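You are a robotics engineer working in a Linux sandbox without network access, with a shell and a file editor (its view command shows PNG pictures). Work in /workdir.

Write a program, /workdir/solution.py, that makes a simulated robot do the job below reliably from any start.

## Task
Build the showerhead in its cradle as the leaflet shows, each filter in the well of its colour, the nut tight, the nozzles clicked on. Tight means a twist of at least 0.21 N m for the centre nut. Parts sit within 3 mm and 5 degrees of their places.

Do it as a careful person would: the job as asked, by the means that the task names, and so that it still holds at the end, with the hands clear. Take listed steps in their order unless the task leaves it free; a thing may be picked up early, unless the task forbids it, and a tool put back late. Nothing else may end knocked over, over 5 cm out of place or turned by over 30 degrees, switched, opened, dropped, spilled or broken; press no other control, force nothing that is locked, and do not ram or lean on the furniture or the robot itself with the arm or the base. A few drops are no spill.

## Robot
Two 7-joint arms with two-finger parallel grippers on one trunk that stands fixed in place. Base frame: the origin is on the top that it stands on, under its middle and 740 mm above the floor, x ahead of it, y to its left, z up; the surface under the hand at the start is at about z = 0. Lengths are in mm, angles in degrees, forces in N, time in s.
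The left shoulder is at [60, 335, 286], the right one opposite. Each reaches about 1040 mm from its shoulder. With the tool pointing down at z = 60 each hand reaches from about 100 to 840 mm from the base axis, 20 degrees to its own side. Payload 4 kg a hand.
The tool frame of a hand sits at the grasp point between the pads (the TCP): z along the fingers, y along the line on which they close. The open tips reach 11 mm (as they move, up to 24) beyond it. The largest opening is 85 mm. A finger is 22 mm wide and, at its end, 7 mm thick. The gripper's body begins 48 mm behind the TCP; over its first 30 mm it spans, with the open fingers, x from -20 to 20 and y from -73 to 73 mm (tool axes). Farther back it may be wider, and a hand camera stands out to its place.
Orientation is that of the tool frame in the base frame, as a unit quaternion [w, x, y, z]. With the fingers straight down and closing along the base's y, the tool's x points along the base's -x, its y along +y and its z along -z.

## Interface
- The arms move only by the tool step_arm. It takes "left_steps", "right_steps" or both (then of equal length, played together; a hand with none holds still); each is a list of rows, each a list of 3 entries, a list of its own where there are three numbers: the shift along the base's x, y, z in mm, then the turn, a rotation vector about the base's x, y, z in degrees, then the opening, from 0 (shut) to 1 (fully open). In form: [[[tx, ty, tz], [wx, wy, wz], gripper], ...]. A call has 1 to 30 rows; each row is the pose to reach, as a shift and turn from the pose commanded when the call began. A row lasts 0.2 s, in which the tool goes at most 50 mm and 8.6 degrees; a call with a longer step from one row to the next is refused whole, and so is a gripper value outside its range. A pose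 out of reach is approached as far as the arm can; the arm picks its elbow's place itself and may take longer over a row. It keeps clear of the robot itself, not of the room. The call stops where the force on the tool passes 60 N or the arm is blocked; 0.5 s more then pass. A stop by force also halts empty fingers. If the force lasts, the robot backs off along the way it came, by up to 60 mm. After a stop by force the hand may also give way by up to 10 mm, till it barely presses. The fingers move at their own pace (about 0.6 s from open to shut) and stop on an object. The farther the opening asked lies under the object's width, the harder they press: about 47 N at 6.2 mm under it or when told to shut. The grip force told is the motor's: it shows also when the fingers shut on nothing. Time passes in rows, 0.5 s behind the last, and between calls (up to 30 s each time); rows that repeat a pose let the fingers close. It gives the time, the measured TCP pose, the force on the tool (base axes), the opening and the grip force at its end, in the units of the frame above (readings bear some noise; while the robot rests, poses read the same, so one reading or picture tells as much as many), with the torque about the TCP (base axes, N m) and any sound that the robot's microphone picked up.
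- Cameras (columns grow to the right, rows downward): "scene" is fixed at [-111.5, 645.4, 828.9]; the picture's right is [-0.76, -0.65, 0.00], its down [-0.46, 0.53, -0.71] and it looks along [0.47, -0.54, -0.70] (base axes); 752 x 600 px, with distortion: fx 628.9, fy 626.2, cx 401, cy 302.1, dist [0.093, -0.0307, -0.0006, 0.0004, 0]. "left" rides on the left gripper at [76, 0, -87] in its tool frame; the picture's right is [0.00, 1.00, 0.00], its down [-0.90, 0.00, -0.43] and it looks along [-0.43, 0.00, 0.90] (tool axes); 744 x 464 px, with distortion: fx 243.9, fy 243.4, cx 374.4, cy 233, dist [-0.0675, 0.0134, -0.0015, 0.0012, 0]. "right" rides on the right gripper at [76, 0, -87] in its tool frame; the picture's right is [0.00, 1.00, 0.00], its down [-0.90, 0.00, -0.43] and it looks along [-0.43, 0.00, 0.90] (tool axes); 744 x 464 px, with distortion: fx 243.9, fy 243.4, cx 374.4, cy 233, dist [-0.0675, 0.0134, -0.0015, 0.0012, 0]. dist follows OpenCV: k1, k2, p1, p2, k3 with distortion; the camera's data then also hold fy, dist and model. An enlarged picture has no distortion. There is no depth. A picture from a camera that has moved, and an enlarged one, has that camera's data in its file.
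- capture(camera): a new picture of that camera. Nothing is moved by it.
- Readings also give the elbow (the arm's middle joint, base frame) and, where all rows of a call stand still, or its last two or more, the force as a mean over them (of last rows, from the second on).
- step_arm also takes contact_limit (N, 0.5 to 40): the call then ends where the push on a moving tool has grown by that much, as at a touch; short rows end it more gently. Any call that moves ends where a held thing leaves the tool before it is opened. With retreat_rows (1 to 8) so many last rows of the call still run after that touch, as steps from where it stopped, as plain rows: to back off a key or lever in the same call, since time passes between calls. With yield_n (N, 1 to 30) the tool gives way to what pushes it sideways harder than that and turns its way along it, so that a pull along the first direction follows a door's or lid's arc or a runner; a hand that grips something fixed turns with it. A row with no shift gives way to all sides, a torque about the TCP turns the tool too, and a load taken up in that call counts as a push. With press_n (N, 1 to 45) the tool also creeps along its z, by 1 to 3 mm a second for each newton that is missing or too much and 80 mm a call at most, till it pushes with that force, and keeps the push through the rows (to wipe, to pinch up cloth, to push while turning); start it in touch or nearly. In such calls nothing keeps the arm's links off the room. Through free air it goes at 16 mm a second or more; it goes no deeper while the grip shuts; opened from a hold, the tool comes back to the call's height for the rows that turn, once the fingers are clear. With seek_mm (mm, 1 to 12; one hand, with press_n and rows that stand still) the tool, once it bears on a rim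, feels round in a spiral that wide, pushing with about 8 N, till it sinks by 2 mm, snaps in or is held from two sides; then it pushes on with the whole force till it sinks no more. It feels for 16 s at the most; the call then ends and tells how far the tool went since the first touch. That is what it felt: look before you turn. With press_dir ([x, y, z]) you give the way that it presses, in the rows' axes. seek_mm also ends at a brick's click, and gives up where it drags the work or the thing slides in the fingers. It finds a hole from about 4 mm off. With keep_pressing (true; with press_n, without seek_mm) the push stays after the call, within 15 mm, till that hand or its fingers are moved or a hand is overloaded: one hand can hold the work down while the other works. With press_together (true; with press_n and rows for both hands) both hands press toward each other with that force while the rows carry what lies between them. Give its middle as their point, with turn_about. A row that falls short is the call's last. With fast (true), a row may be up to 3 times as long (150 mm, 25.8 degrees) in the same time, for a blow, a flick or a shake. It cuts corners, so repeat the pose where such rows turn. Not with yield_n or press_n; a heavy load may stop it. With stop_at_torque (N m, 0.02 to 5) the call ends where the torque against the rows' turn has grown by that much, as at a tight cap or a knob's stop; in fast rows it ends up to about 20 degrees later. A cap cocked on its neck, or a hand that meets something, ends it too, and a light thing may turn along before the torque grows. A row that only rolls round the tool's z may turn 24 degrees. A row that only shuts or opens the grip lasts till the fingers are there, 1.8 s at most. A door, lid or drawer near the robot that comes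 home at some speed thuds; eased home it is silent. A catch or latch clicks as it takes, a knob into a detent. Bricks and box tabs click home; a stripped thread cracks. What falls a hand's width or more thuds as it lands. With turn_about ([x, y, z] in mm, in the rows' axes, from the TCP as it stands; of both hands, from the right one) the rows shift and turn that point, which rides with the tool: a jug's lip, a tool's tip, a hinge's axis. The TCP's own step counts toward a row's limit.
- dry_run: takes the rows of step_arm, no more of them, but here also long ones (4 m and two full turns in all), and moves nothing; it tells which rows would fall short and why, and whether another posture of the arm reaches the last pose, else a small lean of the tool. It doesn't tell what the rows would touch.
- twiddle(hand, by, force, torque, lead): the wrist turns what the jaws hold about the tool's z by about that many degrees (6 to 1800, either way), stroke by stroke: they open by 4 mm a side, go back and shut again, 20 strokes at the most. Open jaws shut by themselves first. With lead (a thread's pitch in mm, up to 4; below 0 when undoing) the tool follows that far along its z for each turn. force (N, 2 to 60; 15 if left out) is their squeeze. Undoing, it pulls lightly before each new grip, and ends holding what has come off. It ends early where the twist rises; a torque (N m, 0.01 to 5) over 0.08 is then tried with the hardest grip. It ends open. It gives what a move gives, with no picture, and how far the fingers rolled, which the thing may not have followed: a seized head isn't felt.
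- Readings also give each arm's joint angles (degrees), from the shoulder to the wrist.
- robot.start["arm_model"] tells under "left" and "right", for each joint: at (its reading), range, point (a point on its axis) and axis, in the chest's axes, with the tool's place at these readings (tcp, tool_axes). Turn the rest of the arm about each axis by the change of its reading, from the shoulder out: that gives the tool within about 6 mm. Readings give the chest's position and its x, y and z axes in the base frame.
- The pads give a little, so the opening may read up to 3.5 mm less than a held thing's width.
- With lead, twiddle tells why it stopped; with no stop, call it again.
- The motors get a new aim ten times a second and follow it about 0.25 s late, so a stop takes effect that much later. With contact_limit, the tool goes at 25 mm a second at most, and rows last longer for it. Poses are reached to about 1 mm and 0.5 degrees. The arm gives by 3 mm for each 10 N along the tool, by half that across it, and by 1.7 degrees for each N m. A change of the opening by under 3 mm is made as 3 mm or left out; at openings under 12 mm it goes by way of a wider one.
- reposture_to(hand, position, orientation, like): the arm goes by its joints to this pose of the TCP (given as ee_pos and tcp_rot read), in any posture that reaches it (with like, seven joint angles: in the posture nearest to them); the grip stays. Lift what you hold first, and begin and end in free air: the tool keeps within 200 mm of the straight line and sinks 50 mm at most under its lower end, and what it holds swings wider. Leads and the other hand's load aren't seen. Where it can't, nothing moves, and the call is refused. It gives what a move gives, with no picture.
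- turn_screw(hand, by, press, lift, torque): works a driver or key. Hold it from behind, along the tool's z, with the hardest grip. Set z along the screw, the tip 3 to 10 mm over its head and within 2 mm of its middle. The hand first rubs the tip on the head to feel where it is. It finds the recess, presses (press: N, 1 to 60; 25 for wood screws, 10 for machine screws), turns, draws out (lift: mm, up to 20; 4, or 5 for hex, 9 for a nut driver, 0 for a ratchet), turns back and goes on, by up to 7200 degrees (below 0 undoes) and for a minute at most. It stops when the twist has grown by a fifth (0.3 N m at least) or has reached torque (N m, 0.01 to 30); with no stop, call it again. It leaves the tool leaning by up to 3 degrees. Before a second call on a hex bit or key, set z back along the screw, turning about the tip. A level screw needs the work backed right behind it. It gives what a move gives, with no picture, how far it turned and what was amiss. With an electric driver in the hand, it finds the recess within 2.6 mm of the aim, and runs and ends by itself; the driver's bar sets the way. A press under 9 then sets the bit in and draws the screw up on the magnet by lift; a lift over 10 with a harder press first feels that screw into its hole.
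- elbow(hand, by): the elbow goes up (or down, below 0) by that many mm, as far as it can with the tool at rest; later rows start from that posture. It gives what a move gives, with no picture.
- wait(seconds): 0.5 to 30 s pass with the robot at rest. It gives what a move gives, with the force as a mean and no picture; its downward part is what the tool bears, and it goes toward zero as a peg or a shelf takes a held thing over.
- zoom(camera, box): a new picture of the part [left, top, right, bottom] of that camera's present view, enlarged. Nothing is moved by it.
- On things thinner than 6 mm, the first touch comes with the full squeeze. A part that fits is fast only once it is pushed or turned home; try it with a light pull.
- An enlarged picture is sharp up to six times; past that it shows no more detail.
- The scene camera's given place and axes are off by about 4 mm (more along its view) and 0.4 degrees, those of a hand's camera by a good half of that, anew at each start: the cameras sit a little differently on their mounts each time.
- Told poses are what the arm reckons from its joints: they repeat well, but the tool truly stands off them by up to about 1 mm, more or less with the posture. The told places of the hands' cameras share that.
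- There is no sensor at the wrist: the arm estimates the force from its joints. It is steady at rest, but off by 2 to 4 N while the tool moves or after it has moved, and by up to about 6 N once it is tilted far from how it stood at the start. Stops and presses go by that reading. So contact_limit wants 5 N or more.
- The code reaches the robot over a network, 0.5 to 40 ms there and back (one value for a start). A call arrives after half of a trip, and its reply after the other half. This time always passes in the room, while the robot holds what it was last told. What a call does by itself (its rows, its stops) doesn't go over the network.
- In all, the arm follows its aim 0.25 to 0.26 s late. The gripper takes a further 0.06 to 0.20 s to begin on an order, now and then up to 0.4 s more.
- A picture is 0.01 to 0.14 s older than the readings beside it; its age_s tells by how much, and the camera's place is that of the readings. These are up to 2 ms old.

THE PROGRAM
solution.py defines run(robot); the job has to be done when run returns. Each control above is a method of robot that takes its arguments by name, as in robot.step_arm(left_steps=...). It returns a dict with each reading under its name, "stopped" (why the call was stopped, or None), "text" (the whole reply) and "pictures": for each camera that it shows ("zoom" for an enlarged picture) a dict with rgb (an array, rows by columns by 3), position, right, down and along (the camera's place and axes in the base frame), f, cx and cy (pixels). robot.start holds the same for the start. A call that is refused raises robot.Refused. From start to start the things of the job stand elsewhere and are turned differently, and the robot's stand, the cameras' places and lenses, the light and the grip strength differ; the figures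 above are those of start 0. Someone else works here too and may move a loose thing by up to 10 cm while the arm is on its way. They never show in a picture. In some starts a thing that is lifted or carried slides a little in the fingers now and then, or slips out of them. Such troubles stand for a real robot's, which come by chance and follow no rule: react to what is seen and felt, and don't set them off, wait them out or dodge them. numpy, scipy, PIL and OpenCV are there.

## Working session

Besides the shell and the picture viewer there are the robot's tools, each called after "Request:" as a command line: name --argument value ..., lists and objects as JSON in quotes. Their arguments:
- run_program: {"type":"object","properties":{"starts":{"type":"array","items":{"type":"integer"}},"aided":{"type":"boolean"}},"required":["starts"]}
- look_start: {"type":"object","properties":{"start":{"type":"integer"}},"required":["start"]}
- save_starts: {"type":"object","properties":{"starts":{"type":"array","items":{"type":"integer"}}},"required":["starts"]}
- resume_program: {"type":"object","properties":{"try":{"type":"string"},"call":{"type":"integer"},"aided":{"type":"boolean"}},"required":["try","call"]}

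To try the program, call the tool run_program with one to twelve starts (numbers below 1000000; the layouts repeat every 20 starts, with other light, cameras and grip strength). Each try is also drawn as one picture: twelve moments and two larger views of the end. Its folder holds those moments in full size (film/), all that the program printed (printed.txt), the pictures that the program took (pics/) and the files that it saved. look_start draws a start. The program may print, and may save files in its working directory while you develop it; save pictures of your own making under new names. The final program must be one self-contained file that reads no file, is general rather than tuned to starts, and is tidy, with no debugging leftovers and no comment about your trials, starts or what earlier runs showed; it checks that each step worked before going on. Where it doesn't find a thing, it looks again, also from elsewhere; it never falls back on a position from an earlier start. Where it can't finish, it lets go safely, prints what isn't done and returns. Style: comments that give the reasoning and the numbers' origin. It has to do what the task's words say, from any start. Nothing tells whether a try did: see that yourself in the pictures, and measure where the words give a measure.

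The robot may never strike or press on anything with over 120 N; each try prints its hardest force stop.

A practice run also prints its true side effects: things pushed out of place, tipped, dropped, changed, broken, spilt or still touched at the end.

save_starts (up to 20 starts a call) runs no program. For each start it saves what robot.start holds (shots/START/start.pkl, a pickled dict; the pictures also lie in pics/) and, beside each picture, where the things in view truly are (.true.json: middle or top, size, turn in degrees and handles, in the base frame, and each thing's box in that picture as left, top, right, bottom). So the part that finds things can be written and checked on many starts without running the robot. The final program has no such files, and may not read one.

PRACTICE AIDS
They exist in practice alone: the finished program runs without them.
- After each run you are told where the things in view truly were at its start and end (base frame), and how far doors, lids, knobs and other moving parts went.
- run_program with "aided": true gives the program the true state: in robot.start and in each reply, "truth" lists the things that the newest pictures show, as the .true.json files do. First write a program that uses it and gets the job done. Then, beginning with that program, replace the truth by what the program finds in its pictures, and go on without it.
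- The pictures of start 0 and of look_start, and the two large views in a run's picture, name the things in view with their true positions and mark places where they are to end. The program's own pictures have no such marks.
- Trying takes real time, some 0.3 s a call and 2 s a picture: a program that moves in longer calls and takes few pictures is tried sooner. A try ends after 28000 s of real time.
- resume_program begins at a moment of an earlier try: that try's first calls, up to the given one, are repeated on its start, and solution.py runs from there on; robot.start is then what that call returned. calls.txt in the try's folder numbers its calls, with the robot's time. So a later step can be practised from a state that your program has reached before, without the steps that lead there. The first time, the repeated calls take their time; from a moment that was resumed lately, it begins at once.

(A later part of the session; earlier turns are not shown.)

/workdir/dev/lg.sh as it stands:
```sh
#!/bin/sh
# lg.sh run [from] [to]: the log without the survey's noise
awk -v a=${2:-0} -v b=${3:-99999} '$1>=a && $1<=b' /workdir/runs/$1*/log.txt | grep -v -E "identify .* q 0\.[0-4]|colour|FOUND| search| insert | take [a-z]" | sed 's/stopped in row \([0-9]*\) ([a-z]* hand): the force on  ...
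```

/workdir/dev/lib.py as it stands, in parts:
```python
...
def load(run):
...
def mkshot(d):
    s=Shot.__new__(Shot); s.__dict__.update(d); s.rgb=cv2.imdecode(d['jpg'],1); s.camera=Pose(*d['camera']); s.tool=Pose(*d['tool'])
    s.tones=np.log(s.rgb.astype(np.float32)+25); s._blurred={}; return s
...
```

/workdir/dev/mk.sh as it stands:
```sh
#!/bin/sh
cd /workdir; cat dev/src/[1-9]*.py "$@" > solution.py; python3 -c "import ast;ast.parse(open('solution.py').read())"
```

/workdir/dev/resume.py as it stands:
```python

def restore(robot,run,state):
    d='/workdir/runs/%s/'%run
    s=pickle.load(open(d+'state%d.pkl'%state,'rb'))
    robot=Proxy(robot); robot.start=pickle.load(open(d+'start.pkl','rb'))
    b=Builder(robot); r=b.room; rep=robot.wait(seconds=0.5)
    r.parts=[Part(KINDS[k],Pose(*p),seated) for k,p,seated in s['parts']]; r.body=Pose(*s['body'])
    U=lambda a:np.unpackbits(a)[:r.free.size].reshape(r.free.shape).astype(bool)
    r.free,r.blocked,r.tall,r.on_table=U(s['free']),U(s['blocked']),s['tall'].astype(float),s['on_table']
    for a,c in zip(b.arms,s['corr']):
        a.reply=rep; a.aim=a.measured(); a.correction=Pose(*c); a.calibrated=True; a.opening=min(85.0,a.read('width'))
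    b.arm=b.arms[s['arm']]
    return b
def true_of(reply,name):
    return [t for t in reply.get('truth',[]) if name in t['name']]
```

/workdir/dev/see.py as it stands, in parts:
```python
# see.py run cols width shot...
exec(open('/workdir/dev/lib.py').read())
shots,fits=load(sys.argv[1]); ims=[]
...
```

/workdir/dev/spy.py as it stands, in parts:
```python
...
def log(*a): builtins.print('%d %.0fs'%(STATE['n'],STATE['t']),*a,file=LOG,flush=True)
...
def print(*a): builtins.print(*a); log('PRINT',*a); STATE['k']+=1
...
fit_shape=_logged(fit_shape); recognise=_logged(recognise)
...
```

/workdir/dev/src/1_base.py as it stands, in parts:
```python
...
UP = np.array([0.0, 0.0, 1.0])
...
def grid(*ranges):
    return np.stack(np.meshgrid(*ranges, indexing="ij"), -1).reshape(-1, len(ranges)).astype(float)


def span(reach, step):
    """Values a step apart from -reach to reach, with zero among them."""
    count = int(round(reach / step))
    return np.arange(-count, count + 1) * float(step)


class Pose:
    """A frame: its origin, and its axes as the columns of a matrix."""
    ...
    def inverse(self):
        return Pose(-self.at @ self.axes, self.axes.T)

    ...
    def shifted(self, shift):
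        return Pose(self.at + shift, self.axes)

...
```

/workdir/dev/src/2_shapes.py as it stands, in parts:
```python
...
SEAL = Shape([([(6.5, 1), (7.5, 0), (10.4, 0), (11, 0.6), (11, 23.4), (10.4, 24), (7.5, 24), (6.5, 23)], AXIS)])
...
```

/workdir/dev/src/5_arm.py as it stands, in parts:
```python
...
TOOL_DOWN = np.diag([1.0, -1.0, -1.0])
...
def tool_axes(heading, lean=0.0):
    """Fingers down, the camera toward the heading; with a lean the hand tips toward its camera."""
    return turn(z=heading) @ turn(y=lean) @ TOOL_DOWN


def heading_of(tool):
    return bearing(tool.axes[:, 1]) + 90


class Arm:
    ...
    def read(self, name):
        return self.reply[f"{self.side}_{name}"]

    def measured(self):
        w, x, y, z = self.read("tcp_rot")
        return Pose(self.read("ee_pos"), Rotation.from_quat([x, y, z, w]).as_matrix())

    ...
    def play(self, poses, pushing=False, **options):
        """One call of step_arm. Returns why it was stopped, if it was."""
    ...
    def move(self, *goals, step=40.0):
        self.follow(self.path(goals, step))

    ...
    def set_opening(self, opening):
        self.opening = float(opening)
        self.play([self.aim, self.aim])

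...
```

```bash
cd /workdir; n=$(grep "fill centre nut" runs/019_start24/log.txt | cut -d' ' -f1); dev/lg.sh 019_start24 $n | head -130
```

```text
219 275s check PLATE [270.6 99.8 38.4] tilt 0.1 yaw 37.2 q 0.72 
219 275s fill centre nut
221 279s chose the centre nut left cost 0.0 lean 0 head -15 open 46 [364. 250. 28.] failed 0
222 279s take NUT [364.2 250.2 0. ] tilt 0.1 yaw 0.5 q 0.89 
222 279s take NUT [366.6 249.6 18.2] tilt 180.0 yaw -2.0 q 0.59 
224 282s touch 10 [363.8, 249.9, 26.9] 45.6
228 287s chose the showerhead left cost 0.0 lean 0 head -48 open 0 [271. 100. 100.] failed 0
229 287s measure_grip NUT [270.7 99.9 95.3] tilt 0.2 yaw -34.4 q 0.83 grip [ 0.3 0. 27.1] swing 0.2
230 287s measure_carrier PLATE [270.9 99.8 38.4] tilt 0.1 yaw 37.3 q 0.71 
232 291s touch 8 stop4 [270.5, 99.8, 107.3] 28.1
232 291s screw_home centre nut centre nut
233 351s twiddle None 800.0 [270.4, 101.0, 103.9] [0.27, -0.21, -0.05]
234 351s check NUT [270.8 100.7 77.6] tilt 0.1 yaw 74.4 q 0.81 
235 413s twiddle None 800.0 [271.3, 100.2, 102.1] [0.08, 0.12, -0.02]
236 413s check NUT [270.6 99.9 74.7] tilt 0.2 yaw 73.0 q 0.79 
237 468s twiddle the twist at the wrist rose to the torque asked for 571.0 [270.4, 101.0, 101.3] [0.19, -0.22, -0.17]
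238 468s check NUT [270.7 100.1 73.1] tilt 0.3 yaw 74.1 q 0.81 
239 469s fill nozzle
241 475s chose the nozzle left cost 29.1 lean -25 head 195 open 38 [91. 64. 27.] failed 0
242 475s take NOZZLE [81.6 61.4 -0.1] tilt 0.0 yaw -6.4 q 1.00 
242 475s take NOZZLE [81.6 61.5 13.2] tilt 180.0 yaw -6.4 q 0.40 
244 478s touch 10 [92.0, 64.2, 26.7] 38.4
246 481s set_down
248 483s chose a free spot on the table left cost 3.2 lean 0 head 200 open 0 [180. -37. 27.] failed 0
249 483s measure_grip NOZZLE [169.6 -40.8 11.5] tilt 0.1 yaw -1.4 q 0.87 grip [-1.9 0.1 29.7] swing 25.0
250 486s touch 7 stop6 [179.6, -36.4, 27.6] 19.6
254 493s chose the nozzle left cost 28.4 lean -15 head 180 open 38 [111. -30. 30.] failed 0
255 493s take NOZZLE [103.4 -31. 0.1] tilt 0.0 yaw 27.4 q 0.90 
255 493s take NOZZLE [103.4 -31. 13.6] tilt 179.9 yaw 57.4 q 0.55 
257 496s touch 10 [109.6, -30.9, 27.2] 38.4
259 498s set_down
261 500s chose a free spot on the table left cost 1.4 lean 0 head 180 open 0 [136. 20. 27.] failed 0
262 500s measure_grip NOZZLE [129.6 20.3 11.5] tilt 0.3 yaw 27.4 q 0.86 grip [-0.6 0.1 28. ] swing 15.1
263 502s touch 7 stop6 [136.9, 19.9, 27.2] 19.6
267 510s chose the nozzle left cost 25.8 lean -15 head 180 open 38 [136. 20. 27.] failed 0
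268 510s take NOZZLE [130.3 19.7 0.3] tilt 0.2 yaw 27.5 q 0.91 
268 510s take NOZZLE [130.3 19.6 13.4] tilt 179.8 yaw 0.2 q 0.52 
270 513s touch 10 [136.2, 19.8, 26.5] 38.4
272 516s set_down
274 518s chose a free spot on the table left cost 1.3 lean 0 head 200 open 0 [136. 42. 27.] failed 0
275 518s measure_grip NOZZLE [129.7 40.1 12.1] tilt 0.4 yaw 47.8 q 0.87 grip [-1. 0. 27.4] swing 15.0
276 520s touch 7 stop7 [135.7, 42.7, 26.9] 19.6
283 537s chose the nozzle right cost 15.8 lean 0 head 75 open 38 [130. 41. 27.] failed 0
284 537s take NOZZLE [130.1 41. 0.2] tilt 0.1 yaw 47.7 q 0.94 
284 537s take NOZZLE [130.1 41.1 13.7] tilt 179.8 yaw 46.5 q 0.51 
286 540s touch 10 [130.1, 41.3, 26.5] 38.4
290 545s chose the showerhead right cost 0.5 lean 0 head 37 open 0 [300. 122. 89.] failed 0
291 545s measure_grip NOZZLE [299.8 121.5 81.4] tilt 0.3 yaw 9.7 q 0.76 grip [-0.5 -0. 26.4] swing -0.3
292 545s measure_carrier PLATE [270.9 101.1 38.4] tilt 0.1 yaw 36.7 q 0.68 
294 549s touch 8 stop4 [300.2, 123.8, 94.5] 19.9
294 549s push_home nozzle nozzle
301 556s HEARD snap
302 558s press 8 calls; off goal [ 0. -0.9 -0.5] peak [1.5, 0.0, 20.1]
305 560s check NOZZLE [299.5 122.4 63.6] tilt 4.3 yaw 74.3 q 0.95 
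320 577s press 13 calls; off goal [-0.1 -0.2 2.7] peak [-3.8, -4.9, 51.9]
323 579s check NOZZLE [300.2 123.3 62.8] tilt 0.3 yaw 74.2 q 0.93 
323 579s fill nozzle
327 592s chose the nozzle left cost 3.2 lean 0 head 270 open 38 [ 63. -149. 28.] failed 0
328 592s take NOZZLE [ 62.4 -149.1 0.5] tilt 0.0 yaw 29.7 q 0.92 
328 592s take NOZZLE [ 62.4 -149.1 14.1] tilt 180.0 yaw 3.0 q 0.51 
330 595s touch 10 [62.2, -149.6, 26.4] 38.4
334 601s chose the showerhead left cost 0.9 lean 0 head -83 open 0 [267. 137. 89.] failed 0
335 601s measure_grip NOZZLE [267. 137.7 80.8] tilt 0.1 yaw 36.5 q 0.79 grip [ 0.2 0.1 27.1] swing -0.4
336 601s measure_carrier PLATE [271.3 101.5 37.8] tilt 0.2 yaw 36.6 q 0.74 
338 604s touch 8 stop4 [267.6, 136.5, 95.0] 19.6
338 604s push_home nozzle nozzle
346 613s HEARD snap
346 613s press 8 calls; off goal [-0.7 -0.7 -1.4] peak [-2.6, -0.9, 26.5]
349 615s check NOZZLE [267.5 135.2 65.7] tilt 3.5 yaw 102.1 q 0.58 
349 615s check NOZZLE [266.9 137.5 63.9] tilt 8.6 yaw 102.4 q 0.93 
360 628s press 9 calls; off goal [-0.5 0.9 3.2] peak [-3.2, 9.2, 48.3]
363 631s check NOZZLE [266.6 135.5 62.5] tilt 0.1 yaw 102.4 q 0.93 
363 631s fill nozzle
365 636s chose the nozzle left cost 0.4 lean 0 head 255 open 38 [169. -40. 27.] failed 0
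366 636s take NOZZLE [169.5 -39.9 0.5] tilt 0.0 yaw -1.3 q 0.92 
366 636s take NOZZLE [169.5 -40. 14.2] tilt 179.9 yaw -22.7 q 0.52 
368 639s touch 10 [169.6, -40.2, 27.2] 37.9
372 645s chose the showerhead left cost 1.0 lean 0 head -23 open 0 [238. 116. 88.] failed 0
373 645s measure_grip NOZZLE [239.4 115.6 80. ] tilt 0.3 yaw 79.9 q 0.77 grip [ 0.7 -0. 27.1] swing -0.1
374 645s measure_carrier PLATE [270.8 99.9 37.6] tilt 0.2 yaw 36.9 q 0.74 
376 648s touch 8 stop4 [237.2, 114.5, 94.7] 19.9
376 648s push_home nozzle nozzle
382 655s HEARD snap
383 656s press 7 calls; off goal [ 0.6 -0.6 -1.5] peak [-1.7, 2.2, 25.3]
386 658s check NOZZLE [237.9 114.2 63.3] tilt 5.4 yaw 75.7 q 0.83 
397 671s press 9 calls; off goal [-1.3 0.1 3.5] peak [-9.8, 5.8, 46.8]
400 673s check NOZZLE [237.8 113.8 62.8] tilt 0.2 yaw 75.6 q 0.91 
400 673s fill nozzle
402 677s chose the nozzle left cost 0.3 lean 0 head -75 open 38 [ 137. -126. 29.] failed 0
403 677s take NOZZLE [ 136.1 -126.7 0.3] tilt 0.0 yaw -15.1 q 0.92 
403 677s take NOZZLE [ 136.1 -126.7 14. ] tilt 179.9 yaw 7.3 q 0.52 
405 680s touch 10 [135.7, -126.7, 26.8] 37.9
409 687s chose the showerhead left cost 2.0 lean 0 head 37 open 0 [242. 78. 88.] failed 0
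410 687s measure_grip NOZZLE [242.5 78.2 80.2] tilt 0.2 yaw 96.9 q 0.78 grip [ 0.3 0. 26.7] swing 0.0
411 687s measure_carrier PLATE [270.4 99.4 37.9] tilt 0.2 yaw 37.0 q 0.74 
413 690s touch 8 stop4 [241.1, 77.3, 95.0] 19.6
413 690s push_home nozzle nozzle
420 698s HEARD snap
421 699s press 8 calls; off goal [ 0.1 -0.4 -1.2] peak [-0.7, 1.5, 31.2]
424 702s check NOZZLE [241.9 78.2 63.8] tilt 7.4 yaw 93.9 q 0.91 
436 715s press 10 calls; off goal [1.3 0.6 3.3] peak [1.6, 7.0, 48.6]
439 718s check NOZZLE [241.6 77.8 62.5] tilt 0.2 yaw 93.7 q 0.93 
439 718s fill nozzle
441 724s chose the nozzle left cost 1.5 lean 0 head -60 open 38 [386. -4. 28.] failed 0
442 724s take NOZZLE [385.9 -4.4 0.4] tilt 0.0 yaw -2.0 q 0.91 
442 724s take NOZZLE [385.9 -4.4 14. ] tilt 180.0 yaw -27.5 q 0.52 
444 727s touch 10 [385.9, -3.8, 27.3] 37.9
448 732s chose the showerhead left cost 0.5 lean 0 head -83 open 0 [275. 64. 88.] failed 0
449 732s measure_grip NOZZLE [274.6 64. 79.9] tilt 0.2 yaw -24.9 q 0.79 grip [ 0.1 0. 27.3] swing -0.0
450 732s measure_carrier PLATE [270.5 99.7 38.4] tilt 0.2 yaw 47.3 q 0.64 
452 736s touch 8 stop4 [281.6, 65.3, 96.3] 19.9
452 736s push_home nozzle nozzle
463 748s press 11 calls; off goal [-1.6 -0.1 -2.2] peak [-6.3, -2.8, 36.6]
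466 750s check NOZZLE [281.6 64.5 68.1] tilt 1.2 yaw 68.9 q 0.29 
466 750s check NOZZLE [278.2 64.2 69. ] tilt 19.0 yaw 82.8 q 0.81 
466 750s setback in push_home the nozzle has missed its seat
466 750s PRINT nozzle: the nozzle has missed its seat; trying again
466 750s recover
468 759s chose the nozzle left cost 13.8 lean 0 head -40 open 38 [287. 65. 94.] failed 0
469 759s take NOZZLE [277.6 64.5 68.8] tilt 19.8 yaw 83.1 q 0.90 
469 759s take NOZZLE [282.2 64.7 81.6] tilt 160.0 yaw 105.9 q 0.53 
471 763s touch 10 [287.0, 65.2, 94.2] 37.9
475 767s chose the showerhead left cost 0.5 lean 0 head -73 open 0 [281. 65. 89.] failed 0
476 767s measure_grip NOZZLE [281.2 64.9 81.6] tilt 0.5 yaw 50.7 q 0.81 grip [ 0.4 -0. 27.2] swing -0.5
477 767s measure_carrier PLATE [270.9 99.8 38.5] tilt 0.2 yaw 57.2 q 0.61 
479 771s touch 8 stop4 [287.6, 68.5, 93.6] 19.6
479 771s push_home nozzle nozzle
488 781s press 9 calls; off goal [0.3 0.1 5. ] peak [-1.1, 4.5, 47.8]
491 783s check NOZZLE [288.8 68.8 62.6] tilt 0.3 yaw 110.8 q 0.94 
491 783s fill nozzle
```

```bash
cd /workdir; stat -c '%w %y %n' runs/018_start24/log.txt runs/019_start*/log.txt runs/019_start*/solution.py solution.py | cut -c12-19,47-55,72-; for r in 24 87 21 42; do tail -1 runs/019_start$r/calls.txt; done; dev/lg.sh 019_start24 492 | head -24; echo; n=$(grep "fill spray" runs/019_start87/log.txt | cut -d' ' -f1); dev/lg.sh 019_start87 $n
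```

```text
03:58:23 03:58:23 runs/018_start24/log.txt
04:15:03 04:26:53 runs/019_start21/log.txt
04:15:02 04:47:55 runs/019_start24/log.txt
04:15:02 04:28:44 runs/019_start42/log.txt
04:15:02 04:20:26 runs/019_start87/log.txt
04:15:02 04:15:02 runs/019_start21/solution.py
04:15:01 04:15:01 runs/019_start24/solution.py
04:15:00 04:15:00 runs/019_start42/solution.py
04:15:01 04:15:01 runs/019_start87/solution.py
01:25:44 04:14:43 solution.py
681 1102.5 s step_arm
205 255.6 s step_arm
161 479.7 s zoom
301 507.2 s step_arm
493 787s chose the nozzle left cost 0.3 lean 0 head 270 open 38 [ 232. -189. 28.] failed 0
494 787s take NOZZLE [ 231.1 -189.9 0.5] tilt 0.0 yaw -8.4 q 0.92 
494 787s take NOZZLE [ 231.1 -189.9 14.1] tilt 179.9 yaw 5.8 q 0.49 
496 790s touch 10 [231.4, -189.8, 26.8] 38.4
500 796s chose the showerhead left cost 15.1 lean 0 head -3 open 0 [307. 98. 89.] failed 0
501 796s measure_grip NOZZLE [307.1 98.9 81.2] tilt 0.5 yaw 78.8 q 0.77 grip [ 0.3 0.1 26.4] swing -0.4
502 796s measure_carrier PLATE [270.6 99.8 38.3] tilt 0.1 yaw 56.8 q 0.64 
504 799s touch 8 stop3 [306.7, 98.8, 101.3] 19.9
506 800s measure_grip NOZZLE [306.1 98.2 80.7] tilt 0.2 yaw 78.8 q 0.76 grip [ 0.3 0.1 26.3] swing -0.3
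507 800s measure_carrier PLATE [270.3 99.9 38.3] tilt 0.1 yaw 56.7 q 0.63 
509 802s touch 8 stop3 [306.3, 97.4, 100.7] 19.9
511 803s measure_grip NOZZLE [306. 98.2 81.5] tilt 0.2 yaw 78.8 q 0.76 grip [ 0.2 0.1 26.5] swing -0.2
512 803s measure_carrier PLATE [270.5 100.1 38.5] tilt 0.0 yaw 56.9 q 0.62 
514 806s touch 8 stop4 [306.8, 96.6, 95.7] 19.9
515 807s set_down
517 810s chose a free spot on the table left cost 0.5 lean 0 head -20 open 0 [310. -40. 26.] failed 0
518 810s measure_grip NOZZLE [310. -39.6 11.8] tilt 0.1 yaw 61.8 q 0.78 grip [ 0.4 0.1 26.2] swing -0.4
519 812s touch 7 stop7 [309.8, -39.7, 26.5] 19.9
523 818s chose the nozzle left cost 0.4 lean 0 head -45 open 38 [310. -40. 27.] failed 0
524 818s take NOZZLE [309.8 -39.6 0.2] tilt 0.0 yaw 61.8 q 0.90 
524 818s take NOZZLE [309.7 -39.6 13.6] tilt 179.9 yaw 48.2 q 0.49 
526 822s touch 10 [309.3, -39.5, 26.5] 37.9
530 827s chose the showerhead left cost 14.4 lean 0 head -3 open 0 [306. 98. 89.] failed 0
531 827s measure_grip NOZZLE [306.1 98.7 81. ] tilt 0.5 yaw 104.0 q 0.78 grip [-0.1 0.1 26.7] swing -0.3

159 195s check DIFFUSER [297.4 126.4 41.5] tilt 0.5 yaw -7.6 q 0.76 
159 195s fill spray plate
163 204s chose the spray plate right cost 3.8 lean 0 head 135 open 44 [ 29. 173. 49.] failed 0
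164 204s take PLATE [ 27. 176.2 -5. ] tilt 0.1 yaw -23.4 q 0.14 
164 204s PRINT spray plate: the spray plate is no longer where it was; trying again
164 204s recover
167 207s chose a place to look from right cost 0.5 lean 0 head 135 open 85 [ 57. 145. 190.] failed 0
167 207s look_over right
169 207s identify PLATE [-54. 171.6 -1. ] tilt 0.1 yaw -17.9 q 0.70 (1.0s)
171 211s chose the spray plate right cost 0.5 lean 0 head 105 open 44 [-54. 172. 49.] failed 0
172 211s take PLATE [-53.7 171.5 0.2] tilt 0.2 yaw -17.9 q 0.73 
174 215s touch 10 [-53.5, 171.6, 50.2] 43.9
178 222s chose the showerhead right cost 0.2 lean 0 head 55 open 0 [297. 127. 88.] failed 0
179 222s measure_grip PLATE [243.8 49.7 99.6] tilt 0.3 yaw -68.1 q 0.74 grip [ 0.6 -0. 49.7] swing -0.3
180 222s measure_carrier BODY [298.7 128.4 -0.1] tilt 0.4 yaw -44.6 q 0.81 
182 224s measure_grip PLATE [299.3 128.3 95.1] tilt 0.1 yaw -67.6 q 0.73 grip [ 0.6 -0. 49.7] swing -0.3
184 230s touch 8 stop18 [298.2, 128.8, 87.9] 25.8
184 230s push_home spray plate spray plate
187 232s check PLATE [299.3 129. 38.2] tilt 0.3 yaw -7.7 q 0.69 
187 232s fill centre nut
189 237s chose the centre nut right cost 0.1 lean 0 head 60 open 46 [220. -49. 26.] failed 0
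190 237s take NUT [219. -46.4 -0.7] tilt 0.0 yaw -0.4 q 0.88 
190 237s take NUT [220.2 -44.3 17.4] tilt 179.7 yaw 0.1 q 0.54 
192 240s touch 10 [218.4, -46.9, 27.0] 45.9
196 244s setback in begin_best stopped in row 8 (right hand): the held thing left the tool; the commanded pose is now the measured one
196 244s PRINT centre nut: stopped in row 8 (right hand): the held thing left the tool; the commanded pose is now the measured one; trying again
196 244s recover
198 246s chose a place to look from right cost 0.4 lean 0 head 45 open 85 [262. 83. 190.] failed 0
198 246s look_over right
200 246s identify NUT [217. -41.9 15. ] tilt 179.9 yaw -180.0 q 0.85 
202 252s setback in begin_best stopped in row 15 (right hand): the arm was blocked (upper arm on something outside); the commanded pose is now the mea
202 252s PRINT centre nut: stopped in row 15 (right hand): the arm was blocked (upper arm on something outside); the commanded pose is now the measure
202 252s recover
205 256s setback in begin_best stopped in row 3 (right hand): the arm was blocked (upper arm on something outside); the commanded pose is now the meas
205 256s PRINT centre nut: stopped in row 3 (right hand): the arm was blocked (upper arm on something outside); the commanded pose is now the measured
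205 256s recover
```

```bash
cd /workdir; n=$(grep "fill post" runs/019_start21/log.txt | cut -d' ' -f1); dev/lg.sh 019_start21 $n | head -22; echo; n=$(grep "fill centre" runs/019_start42/log.txt | cut -d' ' -f1); dev/lg.sh 019_start42 $n | head -26
```

```text
40 63s fill post seal
42 68s chose the post seal left cost 0.1 lean 0 head 0 open 40 [313. 309. 37.] failed 0
43 68s take SEAL [312.8 310.1 0.1] tilt 0.2 yaw 176.0 q 0.87 
45 71s touch 10 [312.3, 310.3, 35.9] 39.6
51 78s chose the showerhead left cost 13.3 lean 0 head -52 open 21 [320. 0. 53.] failed 0
52 78s measure_grip SEAL [318.7 2.2 91.5] tilt 2.0 yaw 120.8 q 0.74 grip [-2.8 -0. 38.5] swing 1.9
53 78s measure_carrier BODY [320.4 0.4 -0.3] tilt 0.1 yaw -0.3 q 0.78 
55 82s touch 8 [321.3, -1.4, 104.9] 21.6
55 82s push_home post seal post seal
58 85s check SEAL [323.1 -2.6 70.1] tilt 0.7 yaw 36.7 q 0.48 
58 85s check SEAL [321.6 -1.2 70.8] tilt 7.2 yaw 35.1 q 0.85 
58 85s setback in push_home the post seal has missed its seat
58 85s PRINT post seal: the post seal has missed its seat; trying again
58 85s recover
60 88s chose the post seal left cost 0.1 lean 0 head -46 open 40 [325. -4. 106.] failed 0
61 88s take SEAL [320.7 -0.5 70. ] tilt 7.2 yaw 34.3 q 0.87 
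63 91s touch 10 [323.5, -3.4, 105.0] 40.5
71 100s chose the showerhead left cost 13.6 lean 0 head -52 open 21 [320. 0. 54.] failed 0
72 100s measure_grip SEAL [320.2 1. 93.3] tilt 7.1 yaw 33.8 q 0.46 grip [-1.4 0.2 37.2] swing 7.1
72 100s measure_grip SEAL [313.9 9.9 95.4] tilt 34.7 yaw 28.8 q 0.42 grip [-12.3 -0.2 35. ] swing 34.7
73 100s measure_carrier BODY [314.5 8.1 2.8] tilt 0.1 yaw -0.8 q 0.25 
73 100s PRINT post seal: the showerhead cannot be made out; trying again

252 287s check PLATE [320. 50.1 37.9] tilt 0.2 yaw 36.5 q 0.71 
252 287s fill centre nut
254 292s chose the centre nut left cost 0.7 lean 0 head -60 open 46 [482. -59. 28.] failed 0
255 292s take NUT [480.7 -58.9 -0.1] tilt 0.1 yaw 1.0 q 0.88 
255 292s take NUT [482. -61. 18.] tilt 180.0 yaw 2.8 q 0.57 
257 294s touch 10 [481.1, -58.8, 26.7] 45.6
261 300s chose the showerhead left cost 0.2 lean 0 head -48 open 0 [320. 50. 100.] failed 0
262 300s measure_grip NUT [320.2 50.7 94.9] tilt 0.3 yaw 8.7 q 0.78 grip [ 0.2 0.1 27.4] swing 0.1
263 300s measure_carrier PLATE [320.5 50.4 38.3] tilt 0.1 yaw 36.6 q 0.71 
265 303s touch 8 stop4 [320.3, 51.2, 107.3] 27.6
265 303s screw_home centre nut centre nut
266 362s twiddle None 800.0 [320.4, 51.1, 105.2] [-0.17, -0.12, 0.24]
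267 362s check NUT [320.6 51.3 77.6] tilt 0.1 yaw 72.6 q 0.85 
268 423s twiddle None 800.0 [320.7, 51.8, 104.8] [-0.06, -0.11, 0.05]
269 423s check NUT [320.6 50.6 74.9] tilt 0.2 yaw 73.8 q 0.82 
270 478s twiddle the grip shut on nothing 561.0 [321.9, 51.2, 113.1] [0.08, 0.2, 0.09]
271 478s check NUT [324.1 51.7 77.7] tilt 0.1 yaw 73.6 q 0.76 
271 478s setback in screw_home the centre nut has missed its seat
271 478s PRINT centre nut: the centre nut has missed its seat; trying again
271 478s recover
274 483s chose the centre nut left cost 1.4 lean 0 head 225 open 46 [324. 52. 105.] failed 0
275 483s take NUT [321.5 51.4 72.8] tilt 0.3 yaw 73.4 q 0.89 
275 483s take NUT [320.8 50.5 88.1] tilt 176.4 yaw 73.2 q 0.54 
277 486s touch 10 [321.1, 51.3, 99.6] 46.5
281 490s chose the showerhead left cost 1.0 lean 0 head 252 open 0 [321. 50. 100.] failed 0
282 490s measure_grip NUT [320.3 50.1 95.1] tilt 0.2 yaw 99.8 q 0.77 grip [ 0.4 0.1 26.9] swing -0.1
```

```bash
cd /workdir; sed -n '45,51p' runs/019_start21/trace.txt | cut -c1-150; sed -n '265,270p' runs/019_start42/trace.txt | cut -c1-520; grep step_arm runs/019_start87/trace.txt | grep right | awk '$1>159' | sed "s/step_arm {'right_steps'://" | cut -c1-200
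```

```text
45 step_arm {'left_steps': (6, [0.2, 0.2, -28.0], [0.1, 0.0, -0.1], 40.0), 'contact_limit': 10} -> 70.7 [312.3, 310.3, 35.9] [-0.8, 0.2, -0.5] 39.6 0.
46 step_arm {'left_steps': (2, [0.0, 0.0, 0.0], [0.0, 0.0, 0.0], 21.4)} -> 71.8 [312.3, 310.2, 36.0] [-0.5, 0.2, -0.4] 21.6 0.2 [-2.5, 29.0, -8.6, 141
47 step_arm {'left_steps': (2, [0.0, 0.0, 0.0], [0.0, 0.0, 0.0], 26.0)} -> 73.0 [312.3, 310.2, 36.0] [-0.6, 0.2, -0.4] 25.5 0.0 [-2.5, 29.0, -8.5, 141
48 step_arm {'left_steps': (2, [0.0, 0.0, 0.0], [0.0, 0.0, 0.0], 21.0)} -> 74.1 [312.3, 310.2, 36.0] [-0.6, 0.3, -0.4] 21.3 0.9 [-2.5, 29.0, -8.5, 141
49 step_arm {'left_steps': (3, [0.0, 0.0, 12.0], [0.0, 0.0, 0.0], 21.0)} -> 75.2 [312.9, 310.1, 48.1] [-0.3, -0.6, -2.6] 21.3 1.5 [-4.8, 26.6, -11.4, 
50 dry_run {'left_steps': (13, [7.4, -310.0, 5.3], [-0.1, 0.1, -52.3], 21.0)} -> ['every row is in reach']
51 step_arm {'left_steps': (12, [7.4, -310.0, 82.3], [-0.1, 0.1, -52.3], 21.0)} -> 78.5 [320.0, -0.1, 129.9] [0.1, 0.8, 0.2] 21.3 1.5 [25.0, 33.8, -39
265 step_arm {'left_steps': (4, [-0.1, -0.1, -11.3], [0.0, -0.0, 0.0], 0.0), 'contact_limit': 8} -> 303.1 [320.3, 51.2, 107.3] [0.4, 0.0, -1.5] 27.6 45.7 [32.8, 27.7, -18.6, 115.1, 13.3, 38.9, -11.9] ['head pan, tilt: [13.5, 68.8]', "stopped in row 4 (left hand): the force on the tool changed by as much as was asked; the commanded pose now lies on the row's line, as far along as the tool got"]
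266 twiddle {'hand': 'left', 'by': 800, 'force': 20, 'torque': 0.32, 'lead': 1.25} -> 362.3 [320.4, 51.1, 105.2] [-0.7, 2.2, -2.0] 41.1 0.0 [19.2, 32.2, -37.9, 114.7, 28.1, 42.1, 54.2] ['head pan, tilt: [13.5, 68.8]', 'fingers rolled: 800.0', 'strokes: 6']
267 zoom {'camera': 'left', 'box': [280, 221, 469, 339]} -> 
268 twiddle {'hand': 'left', 'by': 800, 'force': 20, 'torque': 0.32, 'lead': 1.25} -> 423.3 [320.7, 51.8, 104.8] [-1.0, 0.7, -2.4] 41.1 0.1 [7.0, 41.4, -58.7, 113.9, 44.8, 51.2, 118.3] ['head pan, tilt: [13.5, 68.8]', 'fingers rolled: 800.0', 'strokes: 6']
269 zoom {'camera': 'left', 'box': [281, 225, 464, 339]} -> 
270 twiddle {'hand': 'left', 'by': 800, 'force': 20, 'torque': 0.32, 'lead': 1.25} -> 478.5 [321.9, 51.2, 113.1] [0.9, -0.4, -1.7] 0.0 26.7 [12.4, 36.1, -49.6, 112.8, 36.1, 48.8, 89.7] ['head pan, tilt: [13.5, 68.8]', 'fingers rolled: 561.0', 'strokes: 4', 'stopped: the grip shut on nothing']
163  (19, [-230.5, 556.4, -235.6], [0.0, 0.0, 135.0], 44.0)} -> 204.2 [27.8, 172.9, 94.3] [-2.8, -1.1, 0.0] 44.5 0.0 [74.6, 44.0, -31.7, 90.9, 27.2, 52.8, 19.2] []
165  (3, [0.0, -0.0, 30.0], [0.0, 0.0, 0.0], 44.0)} -> 206.2 [27.8, 173.5, 125.0] [-2.5, -0.5, -0.4] 44.5 0.0 [73.8, 41.5, -33.1, 89.1, 25.5, 56.9, 20.5] []
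167  (3, [28.6, -28.4, 65.5], [-0.1, -0.1, 0.0], 85.0)} -> 207.3 [56.9, 145.2, 190.5] [-1.0, 0.3, -0.7] 84.7 0.0 [67.3, 33.7, -36.5, 89.9, 21.5, 63.6, 26.3] []
171  (6, [-110.9, 26.7, -96.1], [-0.0, -0.0, -30.1], 44.0)} -> 211.3 [-54.5, 171.2, 93.4] [-0.8, -0.4, 0.8] 43.9 0.0 [88.3, 43.4, -24.2, 88.8, 20.7, 52.3, -14.2] []
173  (2, [0.4, 0.0, -15.8], [0.0, -0.0, -0.0], 44.0)} -> 212.9 [-54.1, 171.3, 77.7] [-2.8, -0.3, 1.4] 43.9 0.0 [88.5, 44.8, -23.6, 89.6, 21.3, 50.2, -14.6] []
174  (6, [0.1, 0.0, -27.9], [0.0, -0.0, -0.1], 44.0), 'contact_limit': 10} -> 214.6 [-53.5, 171.6, 50.2] [-2.0, -0.6, 0.1] 43.9 0.0 [89.1, 47.2, -22.5, 90.7, 22.5, 46.6, -15.5] []
175  (2, [0.0, 0.0, 0.0], [0.0, 0.0, 0.0], 0.0)} -> 215.9 [-53.6, 171.3, 50.6] [-2.6, -1.1, -0.8] 25.8 39.0 [89.6, 47.1, -22.2, 90.7, 22.7, 46.8, -15.9] []
176  (3, [0.0, 0.0, 12.0], [0.0, 0.0, 0.0], 0.0)} -> 217.0 [-53.7, 171.2, 62.5] [-4.0, -1.0, -1.0] 25.8 38.8 [89.3, 46.0, -22.7, 90.3, 22.2, 48.2, -15.5] []
178  (19, [296.5, -122.3, 87.9], [-0.1, 0.2, -49.9], 0.0)} -> 221.7 [243.1, 49.7, 149.5] [-2.1, -1.1, -0.8] 25.8 38.5 [55.0, 26.7, -12.8, 104.5, 7.5, 49.7, -16.4] []
181  (3, [55.5, 78.8, -5.3], [-0.2, 0.0, 0.5], 0.0)} -> 224.1 [298.7, 128.5, 145.1] [-1.5, -1.2, 0.4] 25.8 39.0 [55.3, 37.7, -11.8, 84.9, 8.4, 58.5, -13.7] []
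183  (1, [-0.1, -0.1, -9.1], [0.0, -0.0, 0.0], 0.0)} -> 225.4 [297.9, 128.0, 135.2] [-2.4, 0.2, -0.4] 25.8 38.7 [55.4, 38.4, -11.7, 85.8, 8.6, 57.1, -13.9] []
184  (18, [0.1, 0.0, -53.9], [0.0, -0.0, 0.0], 0.0), 'contact_limit': 8} -> 229.7 [298.2, 128.8, 87.9] [-2.8, 0.3, 2.0] 25.8 38.8 [56.0, 42.2, -10.9, 88.5, 9.7, 50.4, -14.8] ["stopped in row 18 (right
185  (2, [0.0, 0.0, 0.0], [0.0, 0.0, 0.0], 34.0)} -> 230.8 [298.7, 127.7, 87.9] [-1.9, -1.8, -0.6] 34.0 0.0 [55.9, 42.2, -10.9, 88.7, 9.7, 50.3, -14.8] []
186  (4, [0.1, 0.2, 45.0], [0.0, 0.0, 0.0], 34.0)} -> 232.1 [298.2, 127.7, 133.0] [-2.6, -0.4, 2.0] 34.0 0.0 [55.5, 38.4, -11.6, 86.1, 8.8, 56.6, -14.1] []
189  (7, [-78.2, -177.2, -62.3], [0.2, -0.1, 4.4], 46.0)} -> 236.7 [219.9, -49.2, 71.1] [-2.4, 0.2, -0.2] 45.9 0.1 [50.9, 26.9, -12.0, 127.8, 12.3, 26.1, -12.5] []
191  (2, [-1.2, 2.7, -15.7], [-0.1, 0.0, -0.0], 46.0)} -> 238.0 [218.5, -46.0, 54.3] [-0.5, -0.2, -1.2] 45.9 0.0 [52.4, 29.7, -10.7, 128.0, 13.3, 23.3, -13.8] []
192  (6, [0.1, -0.1, -27.8], [-0.0, -0.0, -0.0], 46.0), 'contact_limit': 10} -> 239.7 [218.4, -46.9, 27.0] [-2.6, 0.0, -0.1] 45.9 0.0 [54.4, 34.0, -8.2, 129.2, 14.8, 17.7, -15.2] []
193  (2, [0.0, 0.0, 0.0], [0.0, 0.0, 0.0], 0.0)} -> 241.0 [219.2, -46.6, 26.9] [-1.8, 0.1, 2.1] 27.5 38.4 [54.2, 34.0, -8.2, 129.1, 14.9, 17.8, -15.1] []
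194  (3, [0.0, 0.0, 12.0], [0.0, 0.0, 0.0], 0.0)} -> 242.1 [219.2, -46.5, 38.7] [-0.3, 0.5, 0.0] 27.5 38.8 [53.4, 32.1, -9.3, 128.6, 14.2, 20.2, -14.6] []
196  (9, [80.1, 175.3, 83.9], [-0.0, -0.0, 3.0], 0.0)} -> 244.4 [290.7, 111.4, 133.0] [-0.8, -1.1, 0.0] 0.0 31.2 [52.8, 36.8, -15.0, 90.0, 10.6, 54.8, -8.2] ['stopped in row 8 (right hand): the held t
198  (4, [-28.4, -28.3, 57.0], [-0.0, -0.3, -17.9], 85.0)} -> 245.8 [262.4, 82.8, 190.1] [-2.2, 0.3, -0.7] 85.3 0.1 [55.8, 27.6, -11.7, 93.6, 6.2, 59.5, -24.2] []
202  (17, [-3.1, -149.4, -134.0], [51.2, 6.8, 98.8], 46.0)} -> 251.7 [261.4, -43.5, 89.2] [-1.9, -2.2, 1.3] 46.2 0.1 [-14.7, 54.6, -59.8, 121.2, 14.6, 32.2, 87.1] ['the right upper arm leant on someth
203  (3, [12.5, -13.4, 23.7], [0.0, 0.0, 0.0], 46.0)} -> 252.8 [274.0, -56.7, 113.5] [-2.3, -2.2, 1.5] 46.2 0.0 [-19.0, 52.7, -63.1, 119.3, 13.1, 38.0, 88.3] ['hardest press of base, trunk or arm so f
205  (4, [-14.6, -9.4, -57.1], [4.4, 5.9, 16.8], 46.0)} -> 255.6 [275.6, -61.3, 106.0] [-2.9, -2.2, 1.5] 46.2 0.1 [-17.4, 52.8, -60.3, 117.8, 11.2, 39.8, 94.8] ['the right upper arm leant on something
```

View /workdir/runs/019_start87/film.png

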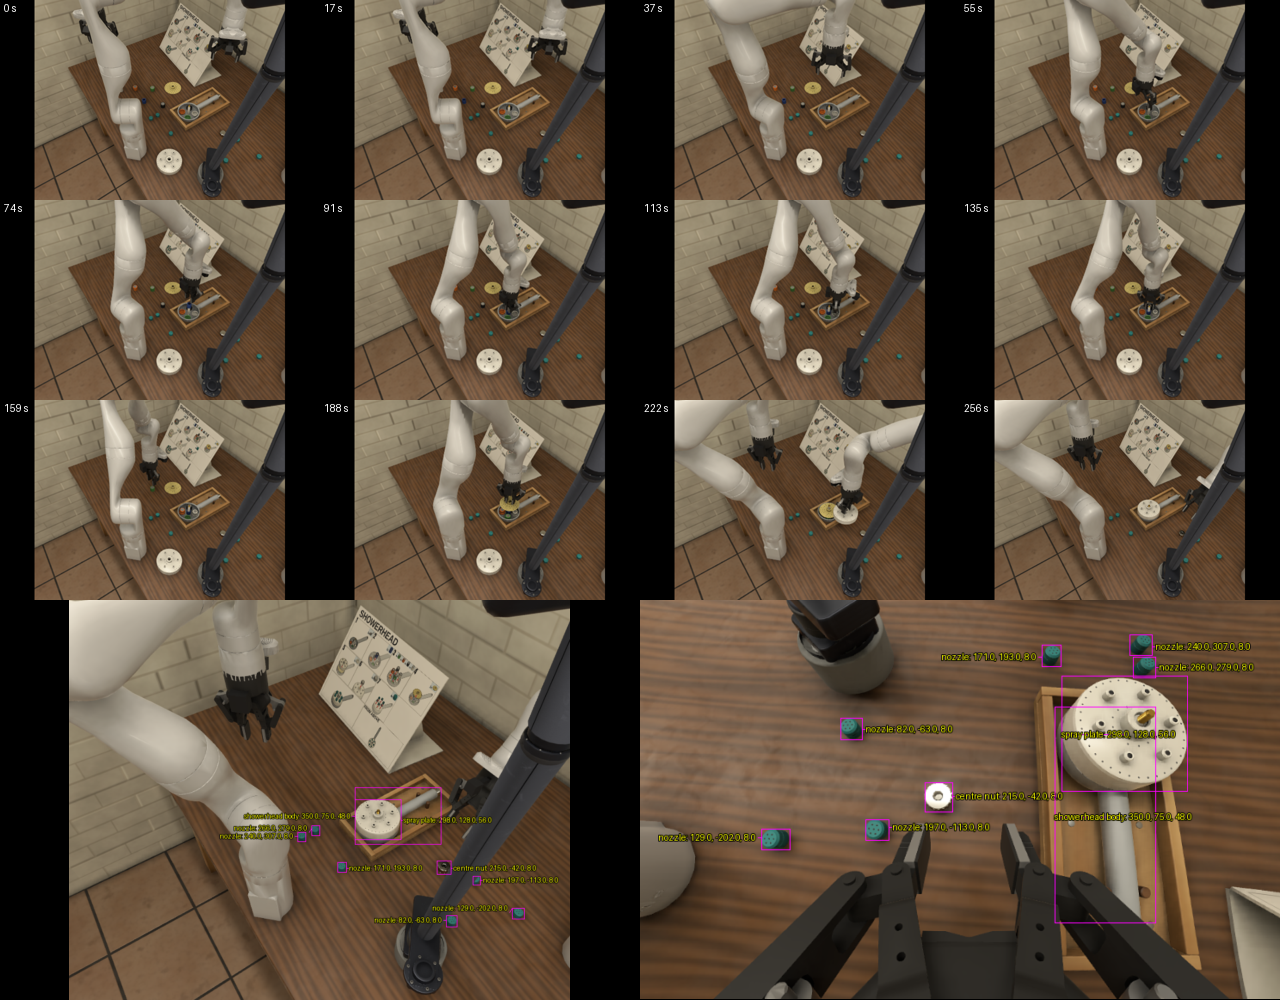

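```bash
cd /workdir; cat > /tmp/t.py <<'EOF'
exec(open('/workdir/dev/lib.py').read())
for run,ns in (('016_start24',(13,16,19)),('019_start21',(52,)),('015_start24',(49,)),('015_start87',(47,))):
  shots,fits=load(run)
  for n in ns:
    s=mkshot(shots['s%04d'%n]); out=[]
    for sq in (0,.025,.05,.075,.1):
        r=fit_shape(s,SEAL,[s.tool@Pose([0,0,36.3],np.diag([1+sq,1-sq,1])@TOOL_DOWN)],grid(span(3,1),[0],[0]),[9,.3,3,.3,5,9],axes=s.tool.axes)
        g=s.tool.inverse()@r.pose; out.append('%s %.1f q%.2f'%(g.at.round(1)[::2],np.degrees(g.axes[0,2]),r.quality))
    print(run,n,s.opening,*out,sep=' | ')
EOF
python3 /tmp/t.py
cat > /tmp/e3.py <<'EOF'
def run(robot):
    b=restore(robot,'019_start24',219); arm=b.arm; room=b.room
    def T(tag):
        r=b.robot.capture(camera='left')
        log(tag,arm.read('torque'),arm.read('ee_pos'),'head %.1f'%heading_of(arm.measured()),arm.read('grasp_force'),[t['yaw'] for t in true_of(r,'nut')+true_of(r,'plate')+true_of(r,'body')],arm.read('joint angles')[6],arm.read('elbow'))
    def still(p): arm.play([p]*4,pushing=True)
    at=np.array([270.7,100.1,99.5]); h=heading_of(arm.aim)
    arm.opening=40; still(Pose(at,tool_axes(h))); T('start')
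    for k in range(1,4): h-=2; still(Pose(at,tool_axes(h))); T('free')
    for n in (2,4,10):
        arm.set_opening(0); still(arm.aim); T('shut')
        for k in range(n): h-=1.5; still(Pose(at,tool_axes(h))); T('turn')
        arm.set_opening(38); still(arm.aim); T('open')
    t=arm.reply['t']; arm.reply=b.robot.elbow(hand='left',by=200); log(arm.reply['t']-t,arm.reply['text'][-300:]); T('elbow')
    arm.aim=arm.measured(); arm.move(arm.aim.shifted(UP*60)); T('up')
    for hh in (-48,-100,-150,-100,-48,0,50,100):
        arm.move(Pose(arm.aim.at,tool_axes(hh))); T('head')
    t=arm.reply['t']; arm.reply=b.robot.elbow(hand='left',by=200); log(arm.reply['t']-t); T('elbow')
    arm.play([arm.aim]*2); T('same')
EOF
dev/mk.sh dev/spy.py dev/resume.py /tmp/e3.py
```

```text
016_start24 | 13 | 21.6 | [-0.2 36.4] 0.0 q0.86 | [ 1.8 34.9] -2.3 q0.80 | [ 5.2 32.2] -5.8 q0.73 | [ 1.4 36. ] -1.9 q0.46 | [-1.7 38.8] -1.6 q0.38
016_start24 | 16 | 21.1 | [-3.7 39.6] 2.8 q0.81 | [-0.9 37.7] -0.4 q0.91 | [ 2.3 35.1] -3.9 q0.76 | [ 5.5 32.4] -7.1 q0.73 | [ 2. 31.] 0.8 q0.40
016_start24 | 19 | 19.6 | [ 0.3 35.9] 0.0 q0.51 | [-1. 38.] -0.7 q0.59 | [-2.7 40.4] -0.9 q0.77 | [-2. 40.] -1.9 q0.81 | [ 2.2 36.4] -6.1 q0.72
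019_start21 | 52 | 21.3 | [-2.9 38.6] 1.9 q0.74 | [-0.6 37. ] -0.6 q0.80 | [ 3.3 34. ] -4.7 q0.73 | [ 6.  31.6] -7.2 q0.70 | [ 1.6 35.9] -3.0 q0.38
015_start24 | 49 | 19.6 | [-0.1 36.7] -0.7 q0.51 | [-1. 38.] -0.7 q0.56 | [-4.  41.6] 0.0 q0.69 | [-3.1 41.1] -1.3 q0.84 | [-1.4 38.4] 0.1 q0.55
015_start87 | 47 | 20.4 | [-3.7 39.5] 2.5 q0.68 | [-1.1 37.6] -0.6 q0.76 | [ 1.6 35.6] -3.6 q0.65 | [ 3.6 34. ] -5.7 q0.57 | [ 1.  36.8] -3.1 q0.39
```

Request:
resume_program --try "019_start24" --call 238 --aided true

```text
start 24: the program ran to its end; ended at 536 s after 84 calls; force stops 0; side effects: none; picture: runs/020_start24/film.png
truly, at the start (base frame, mm): post seal middle [247.0, -63.0, 12.0], turned -13.0 degrees; cotton filter middle [229.0, 243.0, 12.0], turned 110.0 degrees; carbon filter middle [305.0, 284.0, 12.0], turned 53.0 degrees; citrus filter middle [162.0, 149.0, 12.0], turned 20.0 degrees; mineral filter middle [139.0, 274.0, 12.0], turned 93.0 degrees; diffuser disc middle [221.0, 462.0, 8.0], turned -157.0 degrees; spray plate middle [441.0, -141.0, 18.0], turned -81.0 degrees; nozzle middle [81.0, 62.0, 8.0], turned 113.0 degrees; nozzle middle [103.0, -31.0, 8.0], turned -33.0 degrees; nozzle middle [136.0, -127.0, 8.0], turned -135.0 degrees; nozzle middle [386.0, -4.0, 8.0], turned -62.0 degrees; nozzle middle [231.0, -190.0, 8.0], turned 112.0 degrees; nozzle middle [62.0, -149.0, 8.0], turned -30.0 degrees; centre nut middle [364.0, 250.0, 8.0], turned 168.0 degrees; showerhead body middle [344.0, 100.0, 48.0], turned -90.0 degrees; shower leaflet middle [637.0, 353.0, 133.0], turned -82.0 degrees
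truly, at the end (base frame, mm): spray plate middle [271.0, 101.0, 55.0], turned -84.0 degrees; nozzle middle [81.0, 62.0, 8.0], turned 113.0 degrees; nozzle middle [103.0, -31.0, 8.0], turned -33.0 degrees; nozzle middle [136.0, -127.0, 8.0], turned -135.0 degrees; nozzle middle [386.0, -4.0, 8.0], turned -62.0 degrees; nozzle middle [231.0, -190.0, 8.0], turned 112.0 degrees; nozzle middle [62.0, -149.0, 8.0], turned -30.0 degrees; centre nut middle [271.0, 101.0, 81.0], turned 122.0 degrees; showerhead body middle [345.0, 100.0, 48.0], turned -91.0 degrees; shower leaflet middle [637.0, 353.0, 133.0], turned -82.0 degrees
```

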